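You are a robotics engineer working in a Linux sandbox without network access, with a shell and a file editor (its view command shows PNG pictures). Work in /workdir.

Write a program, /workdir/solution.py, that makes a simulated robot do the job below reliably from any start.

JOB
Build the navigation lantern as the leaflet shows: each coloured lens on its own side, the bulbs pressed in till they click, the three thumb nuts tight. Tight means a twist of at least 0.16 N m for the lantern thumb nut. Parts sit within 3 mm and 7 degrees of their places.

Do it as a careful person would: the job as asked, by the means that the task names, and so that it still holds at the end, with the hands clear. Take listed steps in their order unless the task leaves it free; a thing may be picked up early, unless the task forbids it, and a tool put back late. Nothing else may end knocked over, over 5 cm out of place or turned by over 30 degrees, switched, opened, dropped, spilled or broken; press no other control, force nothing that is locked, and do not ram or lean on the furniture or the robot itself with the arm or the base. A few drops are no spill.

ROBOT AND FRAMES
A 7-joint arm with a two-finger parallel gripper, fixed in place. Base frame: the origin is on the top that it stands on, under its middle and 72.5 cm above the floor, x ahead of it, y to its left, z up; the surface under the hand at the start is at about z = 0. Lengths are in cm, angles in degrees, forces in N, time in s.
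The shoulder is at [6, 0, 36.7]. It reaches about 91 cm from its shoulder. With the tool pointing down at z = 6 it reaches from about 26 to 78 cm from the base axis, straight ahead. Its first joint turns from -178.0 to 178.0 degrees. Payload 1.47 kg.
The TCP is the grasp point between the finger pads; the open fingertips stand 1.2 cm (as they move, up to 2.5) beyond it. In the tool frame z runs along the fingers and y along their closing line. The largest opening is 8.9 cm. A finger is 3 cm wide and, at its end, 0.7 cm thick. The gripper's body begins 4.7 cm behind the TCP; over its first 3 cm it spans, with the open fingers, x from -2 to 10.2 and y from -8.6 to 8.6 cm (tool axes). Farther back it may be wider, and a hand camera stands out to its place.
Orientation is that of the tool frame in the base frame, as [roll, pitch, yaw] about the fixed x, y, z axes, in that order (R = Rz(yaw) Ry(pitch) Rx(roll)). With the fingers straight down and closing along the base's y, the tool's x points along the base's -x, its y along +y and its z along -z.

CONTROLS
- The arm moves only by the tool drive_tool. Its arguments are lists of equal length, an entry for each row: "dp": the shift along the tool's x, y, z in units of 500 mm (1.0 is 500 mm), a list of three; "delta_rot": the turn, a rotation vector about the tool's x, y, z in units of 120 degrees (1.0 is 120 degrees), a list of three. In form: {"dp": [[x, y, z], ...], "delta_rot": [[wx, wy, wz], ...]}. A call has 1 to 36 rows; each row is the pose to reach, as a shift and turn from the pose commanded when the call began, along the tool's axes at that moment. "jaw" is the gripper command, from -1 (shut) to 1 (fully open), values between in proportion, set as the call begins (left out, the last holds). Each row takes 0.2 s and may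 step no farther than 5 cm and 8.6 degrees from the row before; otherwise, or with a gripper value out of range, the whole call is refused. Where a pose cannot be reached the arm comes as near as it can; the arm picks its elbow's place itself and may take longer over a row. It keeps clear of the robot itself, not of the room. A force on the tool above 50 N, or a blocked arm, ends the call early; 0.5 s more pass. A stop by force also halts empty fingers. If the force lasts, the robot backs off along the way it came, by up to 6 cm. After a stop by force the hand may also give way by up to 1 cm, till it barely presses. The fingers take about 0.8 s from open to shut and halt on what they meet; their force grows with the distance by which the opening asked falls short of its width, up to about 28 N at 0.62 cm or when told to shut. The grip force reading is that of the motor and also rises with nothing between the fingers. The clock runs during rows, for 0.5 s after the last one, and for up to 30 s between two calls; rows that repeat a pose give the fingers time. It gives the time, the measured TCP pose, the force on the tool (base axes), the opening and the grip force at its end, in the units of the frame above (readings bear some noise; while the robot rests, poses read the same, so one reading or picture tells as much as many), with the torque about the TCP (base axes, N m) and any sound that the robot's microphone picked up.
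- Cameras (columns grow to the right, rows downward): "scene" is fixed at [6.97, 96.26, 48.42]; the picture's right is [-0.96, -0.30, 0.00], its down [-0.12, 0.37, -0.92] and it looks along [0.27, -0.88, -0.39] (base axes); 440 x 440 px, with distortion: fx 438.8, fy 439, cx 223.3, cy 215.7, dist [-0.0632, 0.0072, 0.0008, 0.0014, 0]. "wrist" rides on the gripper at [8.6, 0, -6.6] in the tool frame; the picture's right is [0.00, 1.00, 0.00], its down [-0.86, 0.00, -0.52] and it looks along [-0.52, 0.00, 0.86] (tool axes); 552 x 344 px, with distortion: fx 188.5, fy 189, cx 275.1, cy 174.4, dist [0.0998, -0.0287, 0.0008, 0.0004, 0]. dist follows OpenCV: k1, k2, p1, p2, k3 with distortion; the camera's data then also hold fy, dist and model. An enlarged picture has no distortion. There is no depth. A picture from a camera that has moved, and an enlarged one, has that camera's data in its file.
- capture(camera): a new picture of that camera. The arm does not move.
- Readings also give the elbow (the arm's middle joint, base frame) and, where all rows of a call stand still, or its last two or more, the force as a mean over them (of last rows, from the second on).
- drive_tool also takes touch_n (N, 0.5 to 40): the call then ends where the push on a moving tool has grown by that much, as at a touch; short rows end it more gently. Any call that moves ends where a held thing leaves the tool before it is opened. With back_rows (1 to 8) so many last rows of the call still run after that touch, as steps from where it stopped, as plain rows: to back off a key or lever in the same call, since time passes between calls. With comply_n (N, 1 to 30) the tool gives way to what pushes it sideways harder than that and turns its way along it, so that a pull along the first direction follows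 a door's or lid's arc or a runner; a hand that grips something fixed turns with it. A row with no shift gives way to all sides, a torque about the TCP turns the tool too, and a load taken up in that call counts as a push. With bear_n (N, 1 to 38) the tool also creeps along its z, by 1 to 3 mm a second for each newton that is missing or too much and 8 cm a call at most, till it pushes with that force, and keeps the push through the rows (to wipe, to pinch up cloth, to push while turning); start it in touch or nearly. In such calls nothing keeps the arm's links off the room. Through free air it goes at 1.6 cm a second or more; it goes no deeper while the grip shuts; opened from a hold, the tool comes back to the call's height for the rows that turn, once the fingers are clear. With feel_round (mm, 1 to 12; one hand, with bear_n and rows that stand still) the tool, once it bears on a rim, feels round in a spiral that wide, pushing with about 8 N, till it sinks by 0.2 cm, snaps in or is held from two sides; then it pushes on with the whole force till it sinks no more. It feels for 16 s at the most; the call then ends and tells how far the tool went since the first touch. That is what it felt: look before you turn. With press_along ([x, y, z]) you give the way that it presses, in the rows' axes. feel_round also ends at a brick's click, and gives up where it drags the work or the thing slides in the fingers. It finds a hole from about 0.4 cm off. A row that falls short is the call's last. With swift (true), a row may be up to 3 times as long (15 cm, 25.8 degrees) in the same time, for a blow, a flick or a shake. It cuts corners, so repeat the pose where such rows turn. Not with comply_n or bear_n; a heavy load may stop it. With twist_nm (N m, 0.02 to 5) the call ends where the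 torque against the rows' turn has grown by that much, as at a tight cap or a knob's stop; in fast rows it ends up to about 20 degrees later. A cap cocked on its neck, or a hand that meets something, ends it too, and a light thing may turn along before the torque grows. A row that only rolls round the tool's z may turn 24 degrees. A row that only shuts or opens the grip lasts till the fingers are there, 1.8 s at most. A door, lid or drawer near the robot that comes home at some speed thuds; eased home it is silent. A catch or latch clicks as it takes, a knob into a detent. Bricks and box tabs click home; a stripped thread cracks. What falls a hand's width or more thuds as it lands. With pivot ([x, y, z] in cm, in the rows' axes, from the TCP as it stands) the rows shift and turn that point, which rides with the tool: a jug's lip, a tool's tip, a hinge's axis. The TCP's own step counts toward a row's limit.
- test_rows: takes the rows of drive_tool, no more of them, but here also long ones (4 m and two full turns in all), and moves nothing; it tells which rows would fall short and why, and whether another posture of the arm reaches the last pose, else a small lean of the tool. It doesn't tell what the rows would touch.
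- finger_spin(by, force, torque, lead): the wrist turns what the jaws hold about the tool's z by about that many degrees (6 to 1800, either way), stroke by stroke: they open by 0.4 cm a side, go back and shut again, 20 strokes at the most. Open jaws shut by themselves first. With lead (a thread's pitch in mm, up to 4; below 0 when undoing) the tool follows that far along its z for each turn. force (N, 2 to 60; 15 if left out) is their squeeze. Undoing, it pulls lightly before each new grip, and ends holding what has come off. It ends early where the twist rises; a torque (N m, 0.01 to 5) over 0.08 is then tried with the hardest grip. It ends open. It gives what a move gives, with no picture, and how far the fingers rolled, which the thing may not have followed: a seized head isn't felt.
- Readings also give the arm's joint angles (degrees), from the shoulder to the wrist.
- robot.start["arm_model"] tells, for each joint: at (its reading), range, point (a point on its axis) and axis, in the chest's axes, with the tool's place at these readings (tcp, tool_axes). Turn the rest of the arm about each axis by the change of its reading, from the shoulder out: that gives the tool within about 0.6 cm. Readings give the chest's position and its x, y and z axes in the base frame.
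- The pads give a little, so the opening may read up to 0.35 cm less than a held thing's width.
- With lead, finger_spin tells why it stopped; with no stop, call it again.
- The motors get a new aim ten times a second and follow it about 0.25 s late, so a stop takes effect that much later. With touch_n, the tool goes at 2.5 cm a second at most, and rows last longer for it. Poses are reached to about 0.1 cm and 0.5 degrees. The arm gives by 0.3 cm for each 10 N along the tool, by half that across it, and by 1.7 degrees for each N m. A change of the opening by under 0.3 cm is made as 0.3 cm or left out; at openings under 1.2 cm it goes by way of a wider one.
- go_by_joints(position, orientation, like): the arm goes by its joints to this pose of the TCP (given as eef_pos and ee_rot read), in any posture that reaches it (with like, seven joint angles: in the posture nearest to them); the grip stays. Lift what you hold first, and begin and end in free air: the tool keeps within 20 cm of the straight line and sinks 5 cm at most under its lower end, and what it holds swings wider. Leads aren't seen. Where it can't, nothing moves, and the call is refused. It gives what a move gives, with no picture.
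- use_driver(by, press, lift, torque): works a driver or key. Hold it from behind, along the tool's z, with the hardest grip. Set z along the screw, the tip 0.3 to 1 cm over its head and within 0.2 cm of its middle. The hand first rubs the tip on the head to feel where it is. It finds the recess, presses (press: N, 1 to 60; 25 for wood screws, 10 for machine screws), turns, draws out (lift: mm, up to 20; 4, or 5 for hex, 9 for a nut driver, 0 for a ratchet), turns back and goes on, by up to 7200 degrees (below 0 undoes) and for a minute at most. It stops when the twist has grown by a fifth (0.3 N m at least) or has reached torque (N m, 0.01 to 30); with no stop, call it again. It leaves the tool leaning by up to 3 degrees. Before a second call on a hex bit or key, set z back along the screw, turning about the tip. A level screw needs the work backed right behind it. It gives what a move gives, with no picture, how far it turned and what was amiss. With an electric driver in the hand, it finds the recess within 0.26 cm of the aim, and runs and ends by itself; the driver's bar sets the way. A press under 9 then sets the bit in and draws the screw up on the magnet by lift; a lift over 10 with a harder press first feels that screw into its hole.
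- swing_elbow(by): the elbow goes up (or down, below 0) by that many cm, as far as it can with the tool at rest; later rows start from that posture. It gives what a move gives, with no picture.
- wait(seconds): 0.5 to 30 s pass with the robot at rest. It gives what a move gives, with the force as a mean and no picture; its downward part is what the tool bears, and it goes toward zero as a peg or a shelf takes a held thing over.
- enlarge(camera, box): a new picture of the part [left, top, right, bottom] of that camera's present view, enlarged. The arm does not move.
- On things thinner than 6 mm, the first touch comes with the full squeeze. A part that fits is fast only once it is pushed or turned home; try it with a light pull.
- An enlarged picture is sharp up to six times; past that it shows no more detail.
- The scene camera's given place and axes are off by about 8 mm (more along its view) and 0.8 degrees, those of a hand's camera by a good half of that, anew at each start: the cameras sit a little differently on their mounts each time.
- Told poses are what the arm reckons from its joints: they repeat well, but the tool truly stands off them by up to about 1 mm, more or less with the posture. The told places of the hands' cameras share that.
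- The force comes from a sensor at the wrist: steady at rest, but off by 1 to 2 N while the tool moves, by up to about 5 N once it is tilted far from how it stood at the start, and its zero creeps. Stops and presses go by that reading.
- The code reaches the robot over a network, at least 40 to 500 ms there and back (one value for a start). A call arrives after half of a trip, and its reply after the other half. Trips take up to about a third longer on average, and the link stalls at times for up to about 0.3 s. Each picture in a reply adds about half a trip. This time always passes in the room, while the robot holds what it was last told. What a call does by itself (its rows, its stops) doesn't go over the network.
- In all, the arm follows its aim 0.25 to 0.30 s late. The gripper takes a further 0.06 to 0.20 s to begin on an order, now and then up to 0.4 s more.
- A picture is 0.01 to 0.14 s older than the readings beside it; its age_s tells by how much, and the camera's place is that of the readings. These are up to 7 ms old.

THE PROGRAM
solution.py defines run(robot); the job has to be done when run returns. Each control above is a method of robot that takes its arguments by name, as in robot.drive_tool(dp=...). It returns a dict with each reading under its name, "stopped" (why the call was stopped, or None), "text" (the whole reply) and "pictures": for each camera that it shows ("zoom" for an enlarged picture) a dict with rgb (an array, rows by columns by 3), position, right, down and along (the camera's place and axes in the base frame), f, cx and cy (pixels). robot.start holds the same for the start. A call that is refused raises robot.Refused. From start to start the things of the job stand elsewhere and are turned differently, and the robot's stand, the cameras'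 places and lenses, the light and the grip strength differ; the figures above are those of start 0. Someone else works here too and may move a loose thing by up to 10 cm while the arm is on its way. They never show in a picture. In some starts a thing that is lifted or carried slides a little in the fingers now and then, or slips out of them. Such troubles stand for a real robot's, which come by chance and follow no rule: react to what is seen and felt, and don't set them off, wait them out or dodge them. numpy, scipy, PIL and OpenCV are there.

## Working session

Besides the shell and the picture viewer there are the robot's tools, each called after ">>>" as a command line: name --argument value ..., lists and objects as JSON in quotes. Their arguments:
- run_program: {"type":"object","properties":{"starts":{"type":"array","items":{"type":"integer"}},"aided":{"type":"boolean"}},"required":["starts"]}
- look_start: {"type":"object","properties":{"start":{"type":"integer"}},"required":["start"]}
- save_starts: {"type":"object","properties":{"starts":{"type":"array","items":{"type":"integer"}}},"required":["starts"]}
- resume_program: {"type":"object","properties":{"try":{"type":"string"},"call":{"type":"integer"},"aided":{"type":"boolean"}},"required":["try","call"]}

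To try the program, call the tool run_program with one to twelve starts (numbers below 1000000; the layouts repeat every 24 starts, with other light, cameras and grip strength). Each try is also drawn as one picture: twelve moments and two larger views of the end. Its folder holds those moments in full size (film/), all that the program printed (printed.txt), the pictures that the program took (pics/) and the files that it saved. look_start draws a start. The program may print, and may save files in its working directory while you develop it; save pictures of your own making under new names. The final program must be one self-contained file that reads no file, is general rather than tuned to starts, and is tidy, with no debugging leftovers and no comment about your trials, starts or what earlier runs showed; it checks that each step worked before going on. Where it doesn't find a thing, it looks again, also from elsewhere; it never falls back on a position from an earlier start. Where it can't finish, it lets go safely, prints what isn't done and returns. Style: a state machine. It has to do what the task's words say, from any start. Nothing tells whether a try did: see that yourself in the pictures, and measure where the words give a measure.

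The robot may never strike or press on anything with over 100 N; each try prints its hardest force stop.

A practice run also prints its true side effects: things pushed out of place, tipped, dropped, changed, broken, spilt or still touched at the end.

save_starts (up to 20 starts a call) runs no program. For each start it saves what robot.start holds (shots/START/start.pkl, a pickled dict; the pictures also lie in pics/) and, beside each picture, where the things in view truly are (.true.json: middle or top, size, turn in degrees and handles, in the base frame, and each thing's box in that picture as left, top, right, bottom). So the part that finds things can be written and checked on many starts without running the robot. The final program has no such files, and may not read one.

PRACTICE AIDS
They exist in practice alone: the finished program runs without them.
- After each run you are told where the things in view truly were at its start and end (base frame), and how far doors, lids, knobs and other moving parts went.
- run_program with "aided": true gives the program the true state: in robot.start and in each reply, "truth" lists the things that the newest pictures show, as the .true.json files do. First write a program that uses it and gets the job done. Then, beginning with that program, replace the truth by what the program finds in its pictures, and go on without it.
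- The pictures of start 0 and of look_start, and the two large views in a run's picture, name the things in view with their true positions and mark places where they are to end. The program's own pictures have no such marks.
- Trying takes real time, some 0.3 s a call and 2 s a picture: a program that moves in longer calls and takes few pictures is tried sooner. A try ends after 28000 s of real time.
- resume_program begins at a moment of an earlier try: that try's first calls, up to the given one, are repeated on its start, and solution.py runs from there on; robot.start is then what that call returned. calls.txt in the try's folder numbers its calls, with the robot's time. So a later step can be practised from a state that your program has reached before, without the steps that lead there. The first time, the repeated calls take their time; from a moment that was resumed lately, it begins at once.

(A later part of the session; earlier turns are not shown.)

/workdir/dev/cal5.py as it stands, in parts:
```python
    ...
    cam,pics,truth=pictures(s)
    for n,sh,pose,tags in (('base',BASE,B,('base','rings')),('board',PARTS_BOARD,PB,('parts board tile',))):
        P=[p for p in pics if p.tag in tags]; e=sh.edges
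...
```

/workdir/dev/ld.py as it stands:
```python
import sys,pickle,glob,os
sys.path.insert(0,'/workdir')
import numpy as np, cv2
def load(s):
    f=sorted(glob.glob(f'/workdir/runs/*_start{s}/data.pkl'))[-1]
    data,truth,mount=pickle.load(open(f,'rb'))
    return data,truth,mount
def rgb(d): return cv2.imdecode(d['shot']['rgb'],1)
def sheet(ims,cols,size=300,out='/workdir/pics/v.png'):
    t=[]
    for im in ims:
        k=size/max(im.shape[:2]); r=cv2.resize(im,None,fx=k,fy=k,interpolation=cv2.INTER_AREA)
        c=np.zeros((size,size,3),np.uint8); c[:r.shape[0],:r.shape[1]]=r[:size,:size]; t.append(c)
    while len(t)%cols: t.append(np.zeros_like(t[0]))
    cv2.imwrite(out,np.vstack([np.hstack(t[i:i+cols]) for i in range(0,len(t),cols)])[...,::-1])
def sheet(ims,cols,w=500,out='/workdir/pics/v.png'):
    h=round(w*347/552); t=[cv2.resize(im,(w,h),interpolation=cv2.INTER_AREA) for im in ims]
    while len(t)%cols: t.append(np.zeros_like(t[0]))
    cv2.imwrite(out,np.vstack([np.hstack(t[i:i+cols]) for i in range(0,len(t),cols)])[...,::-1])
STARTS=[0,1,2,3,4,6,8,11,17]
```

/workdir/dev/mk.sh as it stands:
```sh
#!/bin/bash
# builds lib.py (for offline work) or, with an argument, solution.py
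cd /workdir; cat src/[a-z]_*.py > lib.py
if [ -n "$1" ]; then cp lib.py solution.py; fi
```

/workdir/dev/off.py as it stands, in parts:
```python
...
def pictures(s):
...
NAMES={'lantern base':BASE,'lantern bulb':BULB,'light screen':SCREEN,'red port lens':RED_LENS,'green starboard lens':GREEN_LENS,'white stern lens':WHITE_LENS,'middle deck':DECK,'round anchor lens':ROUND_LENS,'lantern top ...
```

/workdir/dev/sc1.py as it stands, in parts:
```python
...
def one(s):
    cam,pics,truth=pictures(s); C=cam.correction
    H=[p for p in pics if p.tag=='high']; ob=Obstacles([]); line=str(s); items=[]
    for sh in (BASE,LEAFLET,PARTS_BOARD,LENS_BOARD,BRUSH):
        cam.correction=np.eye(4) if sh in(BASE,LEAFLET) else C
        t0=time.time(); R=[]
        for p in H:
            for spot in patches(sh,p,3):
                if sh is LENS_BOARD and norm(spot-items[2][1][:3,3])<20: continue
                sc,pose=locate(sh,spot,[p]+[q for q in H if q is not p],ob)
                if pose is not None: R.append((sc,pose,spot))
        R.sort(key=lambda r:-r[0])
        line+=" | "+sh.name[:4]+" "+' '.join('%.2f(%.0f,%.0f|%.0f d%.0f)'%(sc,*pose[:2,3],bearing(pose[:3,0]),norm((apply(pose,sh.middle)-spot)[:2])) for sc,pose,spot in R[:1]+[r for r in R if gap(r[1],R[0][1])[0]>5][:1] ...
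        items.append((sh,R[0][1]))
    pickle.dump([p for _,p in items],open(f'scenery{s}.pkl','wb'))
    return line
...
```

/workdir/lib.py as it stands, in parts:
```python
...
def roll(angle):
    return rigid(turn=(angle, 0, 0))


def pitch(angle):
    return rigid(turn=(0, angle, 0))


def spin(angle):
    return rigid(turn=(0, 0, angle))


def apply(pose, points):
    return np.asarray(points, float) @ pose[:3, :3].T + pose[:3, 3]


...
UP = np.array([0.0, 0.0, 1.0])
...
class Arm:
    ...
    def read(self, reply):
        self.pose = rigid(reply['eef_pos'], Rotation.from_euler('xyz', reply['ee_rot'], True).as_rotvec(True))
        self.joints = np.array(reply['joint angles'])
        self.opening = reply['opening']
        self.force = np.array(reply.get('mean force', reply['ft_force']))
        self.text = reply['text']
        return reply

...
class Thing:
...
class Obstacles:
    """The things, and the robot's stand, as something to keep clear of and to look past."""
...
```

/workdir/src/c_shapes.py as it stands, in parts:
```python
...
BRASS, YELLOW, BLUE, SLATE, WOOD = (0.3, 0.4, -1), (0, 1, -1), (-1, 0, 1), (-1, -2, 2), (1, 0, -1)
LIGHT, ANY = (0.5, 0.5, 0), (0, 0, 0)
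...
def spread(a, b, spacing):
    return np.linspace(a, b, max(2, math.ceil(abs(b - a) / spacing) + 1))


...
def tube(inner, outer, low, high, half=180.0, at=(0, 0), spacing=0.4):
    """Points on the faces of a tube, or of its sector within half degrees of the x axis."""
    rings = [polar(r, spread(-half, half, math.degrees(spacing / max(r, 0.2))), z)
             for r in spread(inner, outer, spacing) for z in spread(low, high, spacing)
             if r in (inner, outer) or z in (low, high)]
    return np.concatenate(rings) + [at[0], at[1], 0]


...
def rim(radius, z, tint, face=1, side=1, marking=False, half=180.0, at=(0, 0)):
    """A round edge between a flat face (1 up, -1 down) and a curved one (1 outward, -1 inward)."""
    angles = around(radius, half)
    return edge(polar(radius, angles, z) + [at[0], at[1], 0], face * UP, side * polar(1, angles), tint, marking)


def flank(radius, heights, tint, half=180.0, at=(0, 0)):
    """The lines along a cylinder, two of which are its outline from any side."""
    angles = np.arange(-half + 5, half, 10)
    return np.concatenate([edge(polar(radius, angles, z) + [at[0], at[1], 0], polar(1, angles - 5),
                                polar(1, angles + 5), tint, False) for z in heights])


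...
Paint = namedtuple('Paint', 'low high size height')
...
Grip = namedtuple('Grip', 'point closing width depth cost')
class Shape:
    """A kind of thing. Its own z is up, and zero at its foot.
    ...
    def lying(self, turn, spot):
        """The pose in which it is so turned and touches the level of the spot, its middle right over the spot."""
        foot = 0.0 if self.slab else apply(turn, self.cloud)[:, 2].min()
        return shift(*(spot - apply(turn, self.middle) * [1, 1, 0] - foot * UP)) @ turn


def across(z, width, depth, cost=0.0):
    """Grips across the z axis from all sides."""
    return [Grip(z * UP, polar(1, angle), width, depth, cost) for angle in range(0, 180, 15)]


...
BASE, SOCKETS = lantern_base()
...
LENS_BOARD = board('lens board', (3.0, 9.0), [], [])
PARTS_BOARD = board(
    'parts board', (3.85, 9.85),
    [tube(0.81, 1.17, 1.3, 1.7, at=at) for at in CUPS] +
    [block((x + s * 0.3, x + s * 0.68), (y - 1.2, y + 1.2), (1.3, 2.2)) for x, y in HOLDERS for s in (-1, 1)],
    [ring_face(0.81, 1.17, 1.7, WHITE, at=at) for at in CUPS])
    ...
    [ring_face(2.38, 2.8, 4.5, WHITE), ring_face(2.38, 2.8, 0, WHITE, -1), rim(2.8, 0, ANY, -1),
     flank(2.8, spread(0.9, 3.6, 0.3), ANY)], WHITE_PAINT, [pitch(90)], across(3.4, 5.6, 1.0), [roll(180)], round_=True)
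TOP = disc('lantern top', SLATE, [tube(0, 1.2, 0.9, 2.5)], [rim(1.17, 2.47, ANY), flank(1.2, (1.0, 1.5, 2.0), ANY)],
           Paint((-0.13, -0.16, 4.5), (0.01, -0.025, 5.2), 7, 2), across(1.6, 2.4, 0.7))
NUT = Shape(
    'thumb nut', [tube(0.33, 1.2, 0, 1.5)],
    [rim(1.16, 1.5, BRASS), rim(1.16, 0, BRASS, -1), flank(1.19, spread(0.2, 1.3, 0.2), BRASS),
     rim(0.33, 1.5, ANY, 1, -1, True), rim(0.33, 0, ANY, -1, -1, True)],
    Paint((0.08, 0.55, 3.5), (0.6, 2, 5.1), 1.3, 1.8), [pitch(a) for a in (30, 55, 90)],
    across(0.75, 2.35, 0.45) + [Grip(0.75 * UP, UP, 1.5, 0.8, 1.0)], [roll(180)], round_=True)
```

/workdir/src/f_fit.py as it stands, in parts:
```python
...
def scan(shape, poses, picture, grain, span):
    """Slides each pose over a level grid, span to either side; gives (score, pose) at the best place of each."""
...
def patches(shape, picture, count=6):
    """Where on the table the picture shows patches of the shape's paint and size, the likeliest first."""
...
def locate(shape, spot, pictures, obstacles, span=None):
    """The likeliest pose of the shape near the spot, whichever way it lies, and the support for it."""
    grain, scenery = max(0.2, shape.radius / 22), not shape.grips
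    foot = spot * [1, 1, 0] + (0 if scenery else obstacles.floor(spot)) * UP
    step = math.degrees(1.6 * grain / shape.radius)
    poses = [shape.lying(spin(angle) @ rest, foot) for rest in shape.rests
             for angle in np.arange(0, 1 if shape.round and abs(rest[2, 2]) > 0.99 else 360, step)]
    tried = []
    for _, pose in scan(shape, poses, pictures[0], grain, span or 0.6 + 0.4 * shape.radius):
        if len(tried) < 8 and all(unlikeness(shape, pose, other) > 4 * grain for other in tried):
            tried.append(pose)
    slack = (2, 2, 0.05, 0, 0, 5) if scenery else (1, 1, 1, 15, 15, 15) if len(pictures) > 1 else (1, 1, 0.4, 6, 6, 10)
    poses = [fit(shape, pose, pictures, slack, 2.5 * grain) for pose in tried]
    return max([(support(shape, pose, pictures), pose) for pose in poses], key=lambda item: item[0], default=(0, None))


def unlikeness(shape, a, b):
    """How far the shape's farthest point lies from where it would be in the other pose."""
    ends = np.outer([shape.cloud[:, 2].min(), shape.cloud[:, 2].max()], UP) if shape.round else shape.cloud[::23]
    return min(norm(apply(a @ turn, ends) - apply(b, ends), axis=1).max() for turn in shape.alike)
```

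View /workdir/pics/v.png

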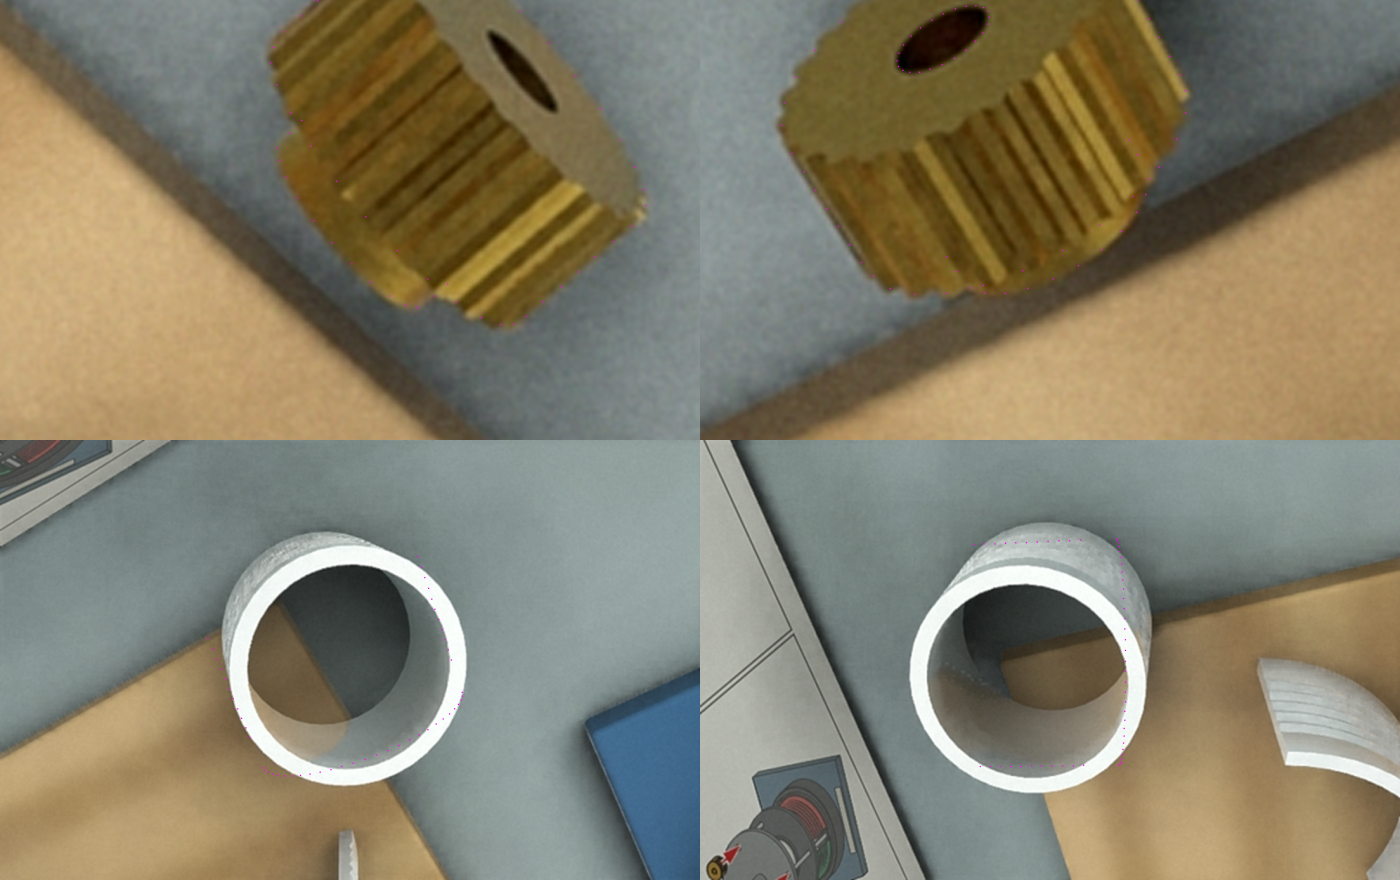

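```bash
cd /workdir && python3 - <<'E'
s=open('src/c_shapes.py').read()
a=s.index("NUT = Shape(")
s=s[:a]+'''NUT = Shape(
    'thumb nut', [tube(0.33, 0.73, 0, 0.4), tube(0.33, 1.2, 0.4, 1.5)],
    [rim(1.16, 1.5, BRASS), rim(1.16, 0.4, BRASS, -1), flank(1.18, spread(0.55, 1.35, 0.2), BRASS),
     rim(0.32, 1.5, ANY, 1, -1, True), rim(0.32, 0, ANY, -1, -1, True), rim(0.72, 0, ANY, -1, 1, True)],
    Paint((0.08, 0.55, 3.5), (0.6, 2, 5.1), 1.3, 1.8), [pitch(a) for a in (90, 25, 50, 135, 180)],
    across(0.95, 2.35, 0.55) + across(1.25, 2.35, 0.4, 1.0) + [Grip(0.75 * UP, UP, 1.5, 0.6, 1.5)], round_=True)
'''
s=s.replace("WHITE_PAINT, [pitch(90)], across(3.4, 5.6, 1.0), [roll(180)], round_=True)","WHITE_PAINT, [pitch(90), pitch(13)], across(3.4, 5.6, 1.0),\n    [roll(180)], round_=True)")
open('src/c_shapes.py','w').write(s)
s=open('src/f_fit.py').read()
a=s.index("    poses = [shape.lying(spin"); b=s.index("    slack = (2, 2, 0.05")
s=s[:a]+'''    tried = []
    for rest in shape.rests:
        angles = [0] if shape.round and abs(rest[2, 2]) > 0.99 else np.arange(0, 360, step)
        poses, limit = [shape.lying(spin(angle) @ rest, foot) for angle in angles], len(tried) + 4
        for _, pose in scan(shape, poses, pictures[0], grain, span or 0.6 + 0.4 * shape.radius):
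            if len(tried) < limit and all(unlikeness(shape, pose, other) > 4 * grain for other in tried[limit - 4:]):
                tried.append(pose)
'''+s[b:]
open('src/f_fit.py','w').write(s)
E
dev/mk.sh; cd dev; cat > sc3.py <<'E'
from off import *
from multiprocessing import Pool
cv2.setNumThreads(1)
def one(s):
    cam,pics,truth=pictures(s); S=pickle.load(open(f'scenery{s}.pkl','rb'))
    ob=Obstacles([Thing(BASE,cam.base),Thing(PARTS_BOARD,S[2]),Thing(LENS_BOARD,S[3])]); out=[]
    T=[p for p in pics if p.tag=='parts board tile'][:4]+[p for p in pics if p.tag=='lens board tile'][:4]
    for n,sh in NAMES.items():
        if sh is BASE: continue
        tr=[np.array(t['centre']) for t in truth if t['name']==n]; hit=set(); done=[]
        for p in T:
            for k,spot in enumerate(patches(sh,p)):
                if any(norm(spot-d)<1.2 for d in done): continue
                done.append(spot)
                d=[norm((spot-c)[:2]) for c in tr]; true=min(d)<0.6+0.6*sh.radius
                sc,pose=locate(sh,spot,[p],ob)
                ok=pose is not None and min(norm(apply(pose,sh.middle)-c) for c in tr)<1
                if ok and sc>0.5: hit.add(int(np.argmin([norm(apply(pose,sh.middle)-c) for c in tr])))
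                out.append((s,n,k,ok,sc,min(d),spot))
        for i in set(range(len(tr)))-hit: out.append((s,n,-1,False,-1,0,tr[i]))
    return out
O=[o for r in Pool(2).map(one,[1,4,6,8]) for o in r]; pickle.dump(O,open('sc3.pkl','wb'))
for n in NAMES:
    V=[o for o in O if o[1]==n]
    if not V: continue
    t=[o for o in V if o[3]]; f=sorted([o for o in V if not o[3] and o[2]>=0],key=lambda o:-o[4])
    print(n[:13].ljust(13),'true',len(t),np.percentile([o[4] for o in t],[0,25,50]).round(2),'dmax %.1f rank %d'%(max(o[5] for o in t),max(o[2] for o in t)),'false',len(f),[(o[0],round(o[4],2),o[6][:2].round().tolist()) for o in f[:5]],'missed',[(o[0],o[6].tolist()) for o in V if o[2]<0])
E
export OMP_NUM_THREADS=1; time python3 sc3.py; grep -i "snap\|touch" ../runs/012_start0/printed.txt | cut -c1-220 | head -12
```

```text
lantern bulb  true 13 [0.7  0.8  0.86] dmax 1.0 rank 2 false 12 [(4, 0.87, [23.0, -6.0]), (1, 0.52, [60.0, -55.0]), (1, 0.51, [59.0, -66.0]), (1, 0.5, [59.0, -62.0]), (1, 0.49, [58.0, -69.0])] missed [(4, [26.5, -9.5, 2.7]), (4, [24.3, -6.1, 1.7]), (6, [8.5, -26.5, 2.7])]
light screen  true 14 [0.43 0.78 0.8 ] dmax 1.7 rank 4 false 134 [(4, 0.75, [42.0, 14.0]), (6, 0.7, [34.0, -30.0]), (4, 0.69, [37.0, 14.0]), (1, 0.68, [23.0, 13.0]), (6, 0.67, [49.0, -53.0])] missed []
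red port lens true 5 [0.27 0.82 0.83] dmax 3.0 rank 0 false 1 [(6, 0.32, [56.0, -20.0])] missed []
green starboa true 6 [0.57 0.61 0.69] dmax 1.6 rank 0 false 0 [] missed []
white stern l true 6 [0.75 0.88 0.92] dmax 3.1 rank 2 false 47 [(6, 0.72, [30.0, -52.0]), (8, 0.67, [44.0, 12.0]), (4, 0.6, [43.0, 1.0]), (1, 0.59, [59.0, -39.0]), (4, 0.59, [43.0, 22.0])] missed []
middle deck   true 8 [0.26 0.49 0.74] dmax 4.7 rank 2 false 24 [(4, 0.54, [36.0, 6.0]), (6, 0.52, [37.0, -31.0]), (8, 0.51, [48.0, 5.0]), (6, 0.38, [40.0, -54.0]), (4, 0.38, [55.0, 9.0])] missed []
round anchor  true 9 [0.48 0.69 0.87] dmax 2.6 rank 5 false 44 [(1, 0.76, [45.0, -19.0]), (8, 0.74, [58.0, -31.0]), (6, 0.73, [54.0, -52.0]), (6, 0.71, [41.0, -25.0]), (4, 0.71, [42.0, 10.0])] missed []
lantern top   true 9 [0.19 0.54 0.68] dmax 4.9 rank 0 false 4 [(6, 0.41, [23.0, -56.0]), (6, 0.21, [1.0, -11.0]), (6, 0.17, [69.0, -10.0]), (6, 0.01, [79.0, -1.0])] missed []
lantern thumb true 8 [0.68 0.79 0.91] dmax 0.7 rank 2 false 21 [(6, 0.93, [-0.0, -37.0]), (4, 0.84, [44.0, -23.0]), (8, 0.83, [31.0, -27.0]), (1, 0.82, [46.0, -46.0]), (1, 0.76, [61.0, -59.0])] missed []
touch [29.48, 6.96, 9.29] [-179.8, 0.4, 88.8] F [0.2, 0.0, -0.2] T [0.04, -0.02, 0.0] op 1.61 28.0 1.3s/1.6r ["stopped in row 4: the force on the tool changed by as much as was asked; the commanded pose now lies on the r
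press [29.59, 7.02, 8.18] [179.8, -0.3, 88.4] F [-2.3, 1.1, 14.0] T [0.04, 0.09, 0.0] op 1.61 27.7 2.8s/3.9r ['heard: snap']
real	2m27.465s
user	4m27.442s
sys	0m0.464s
```

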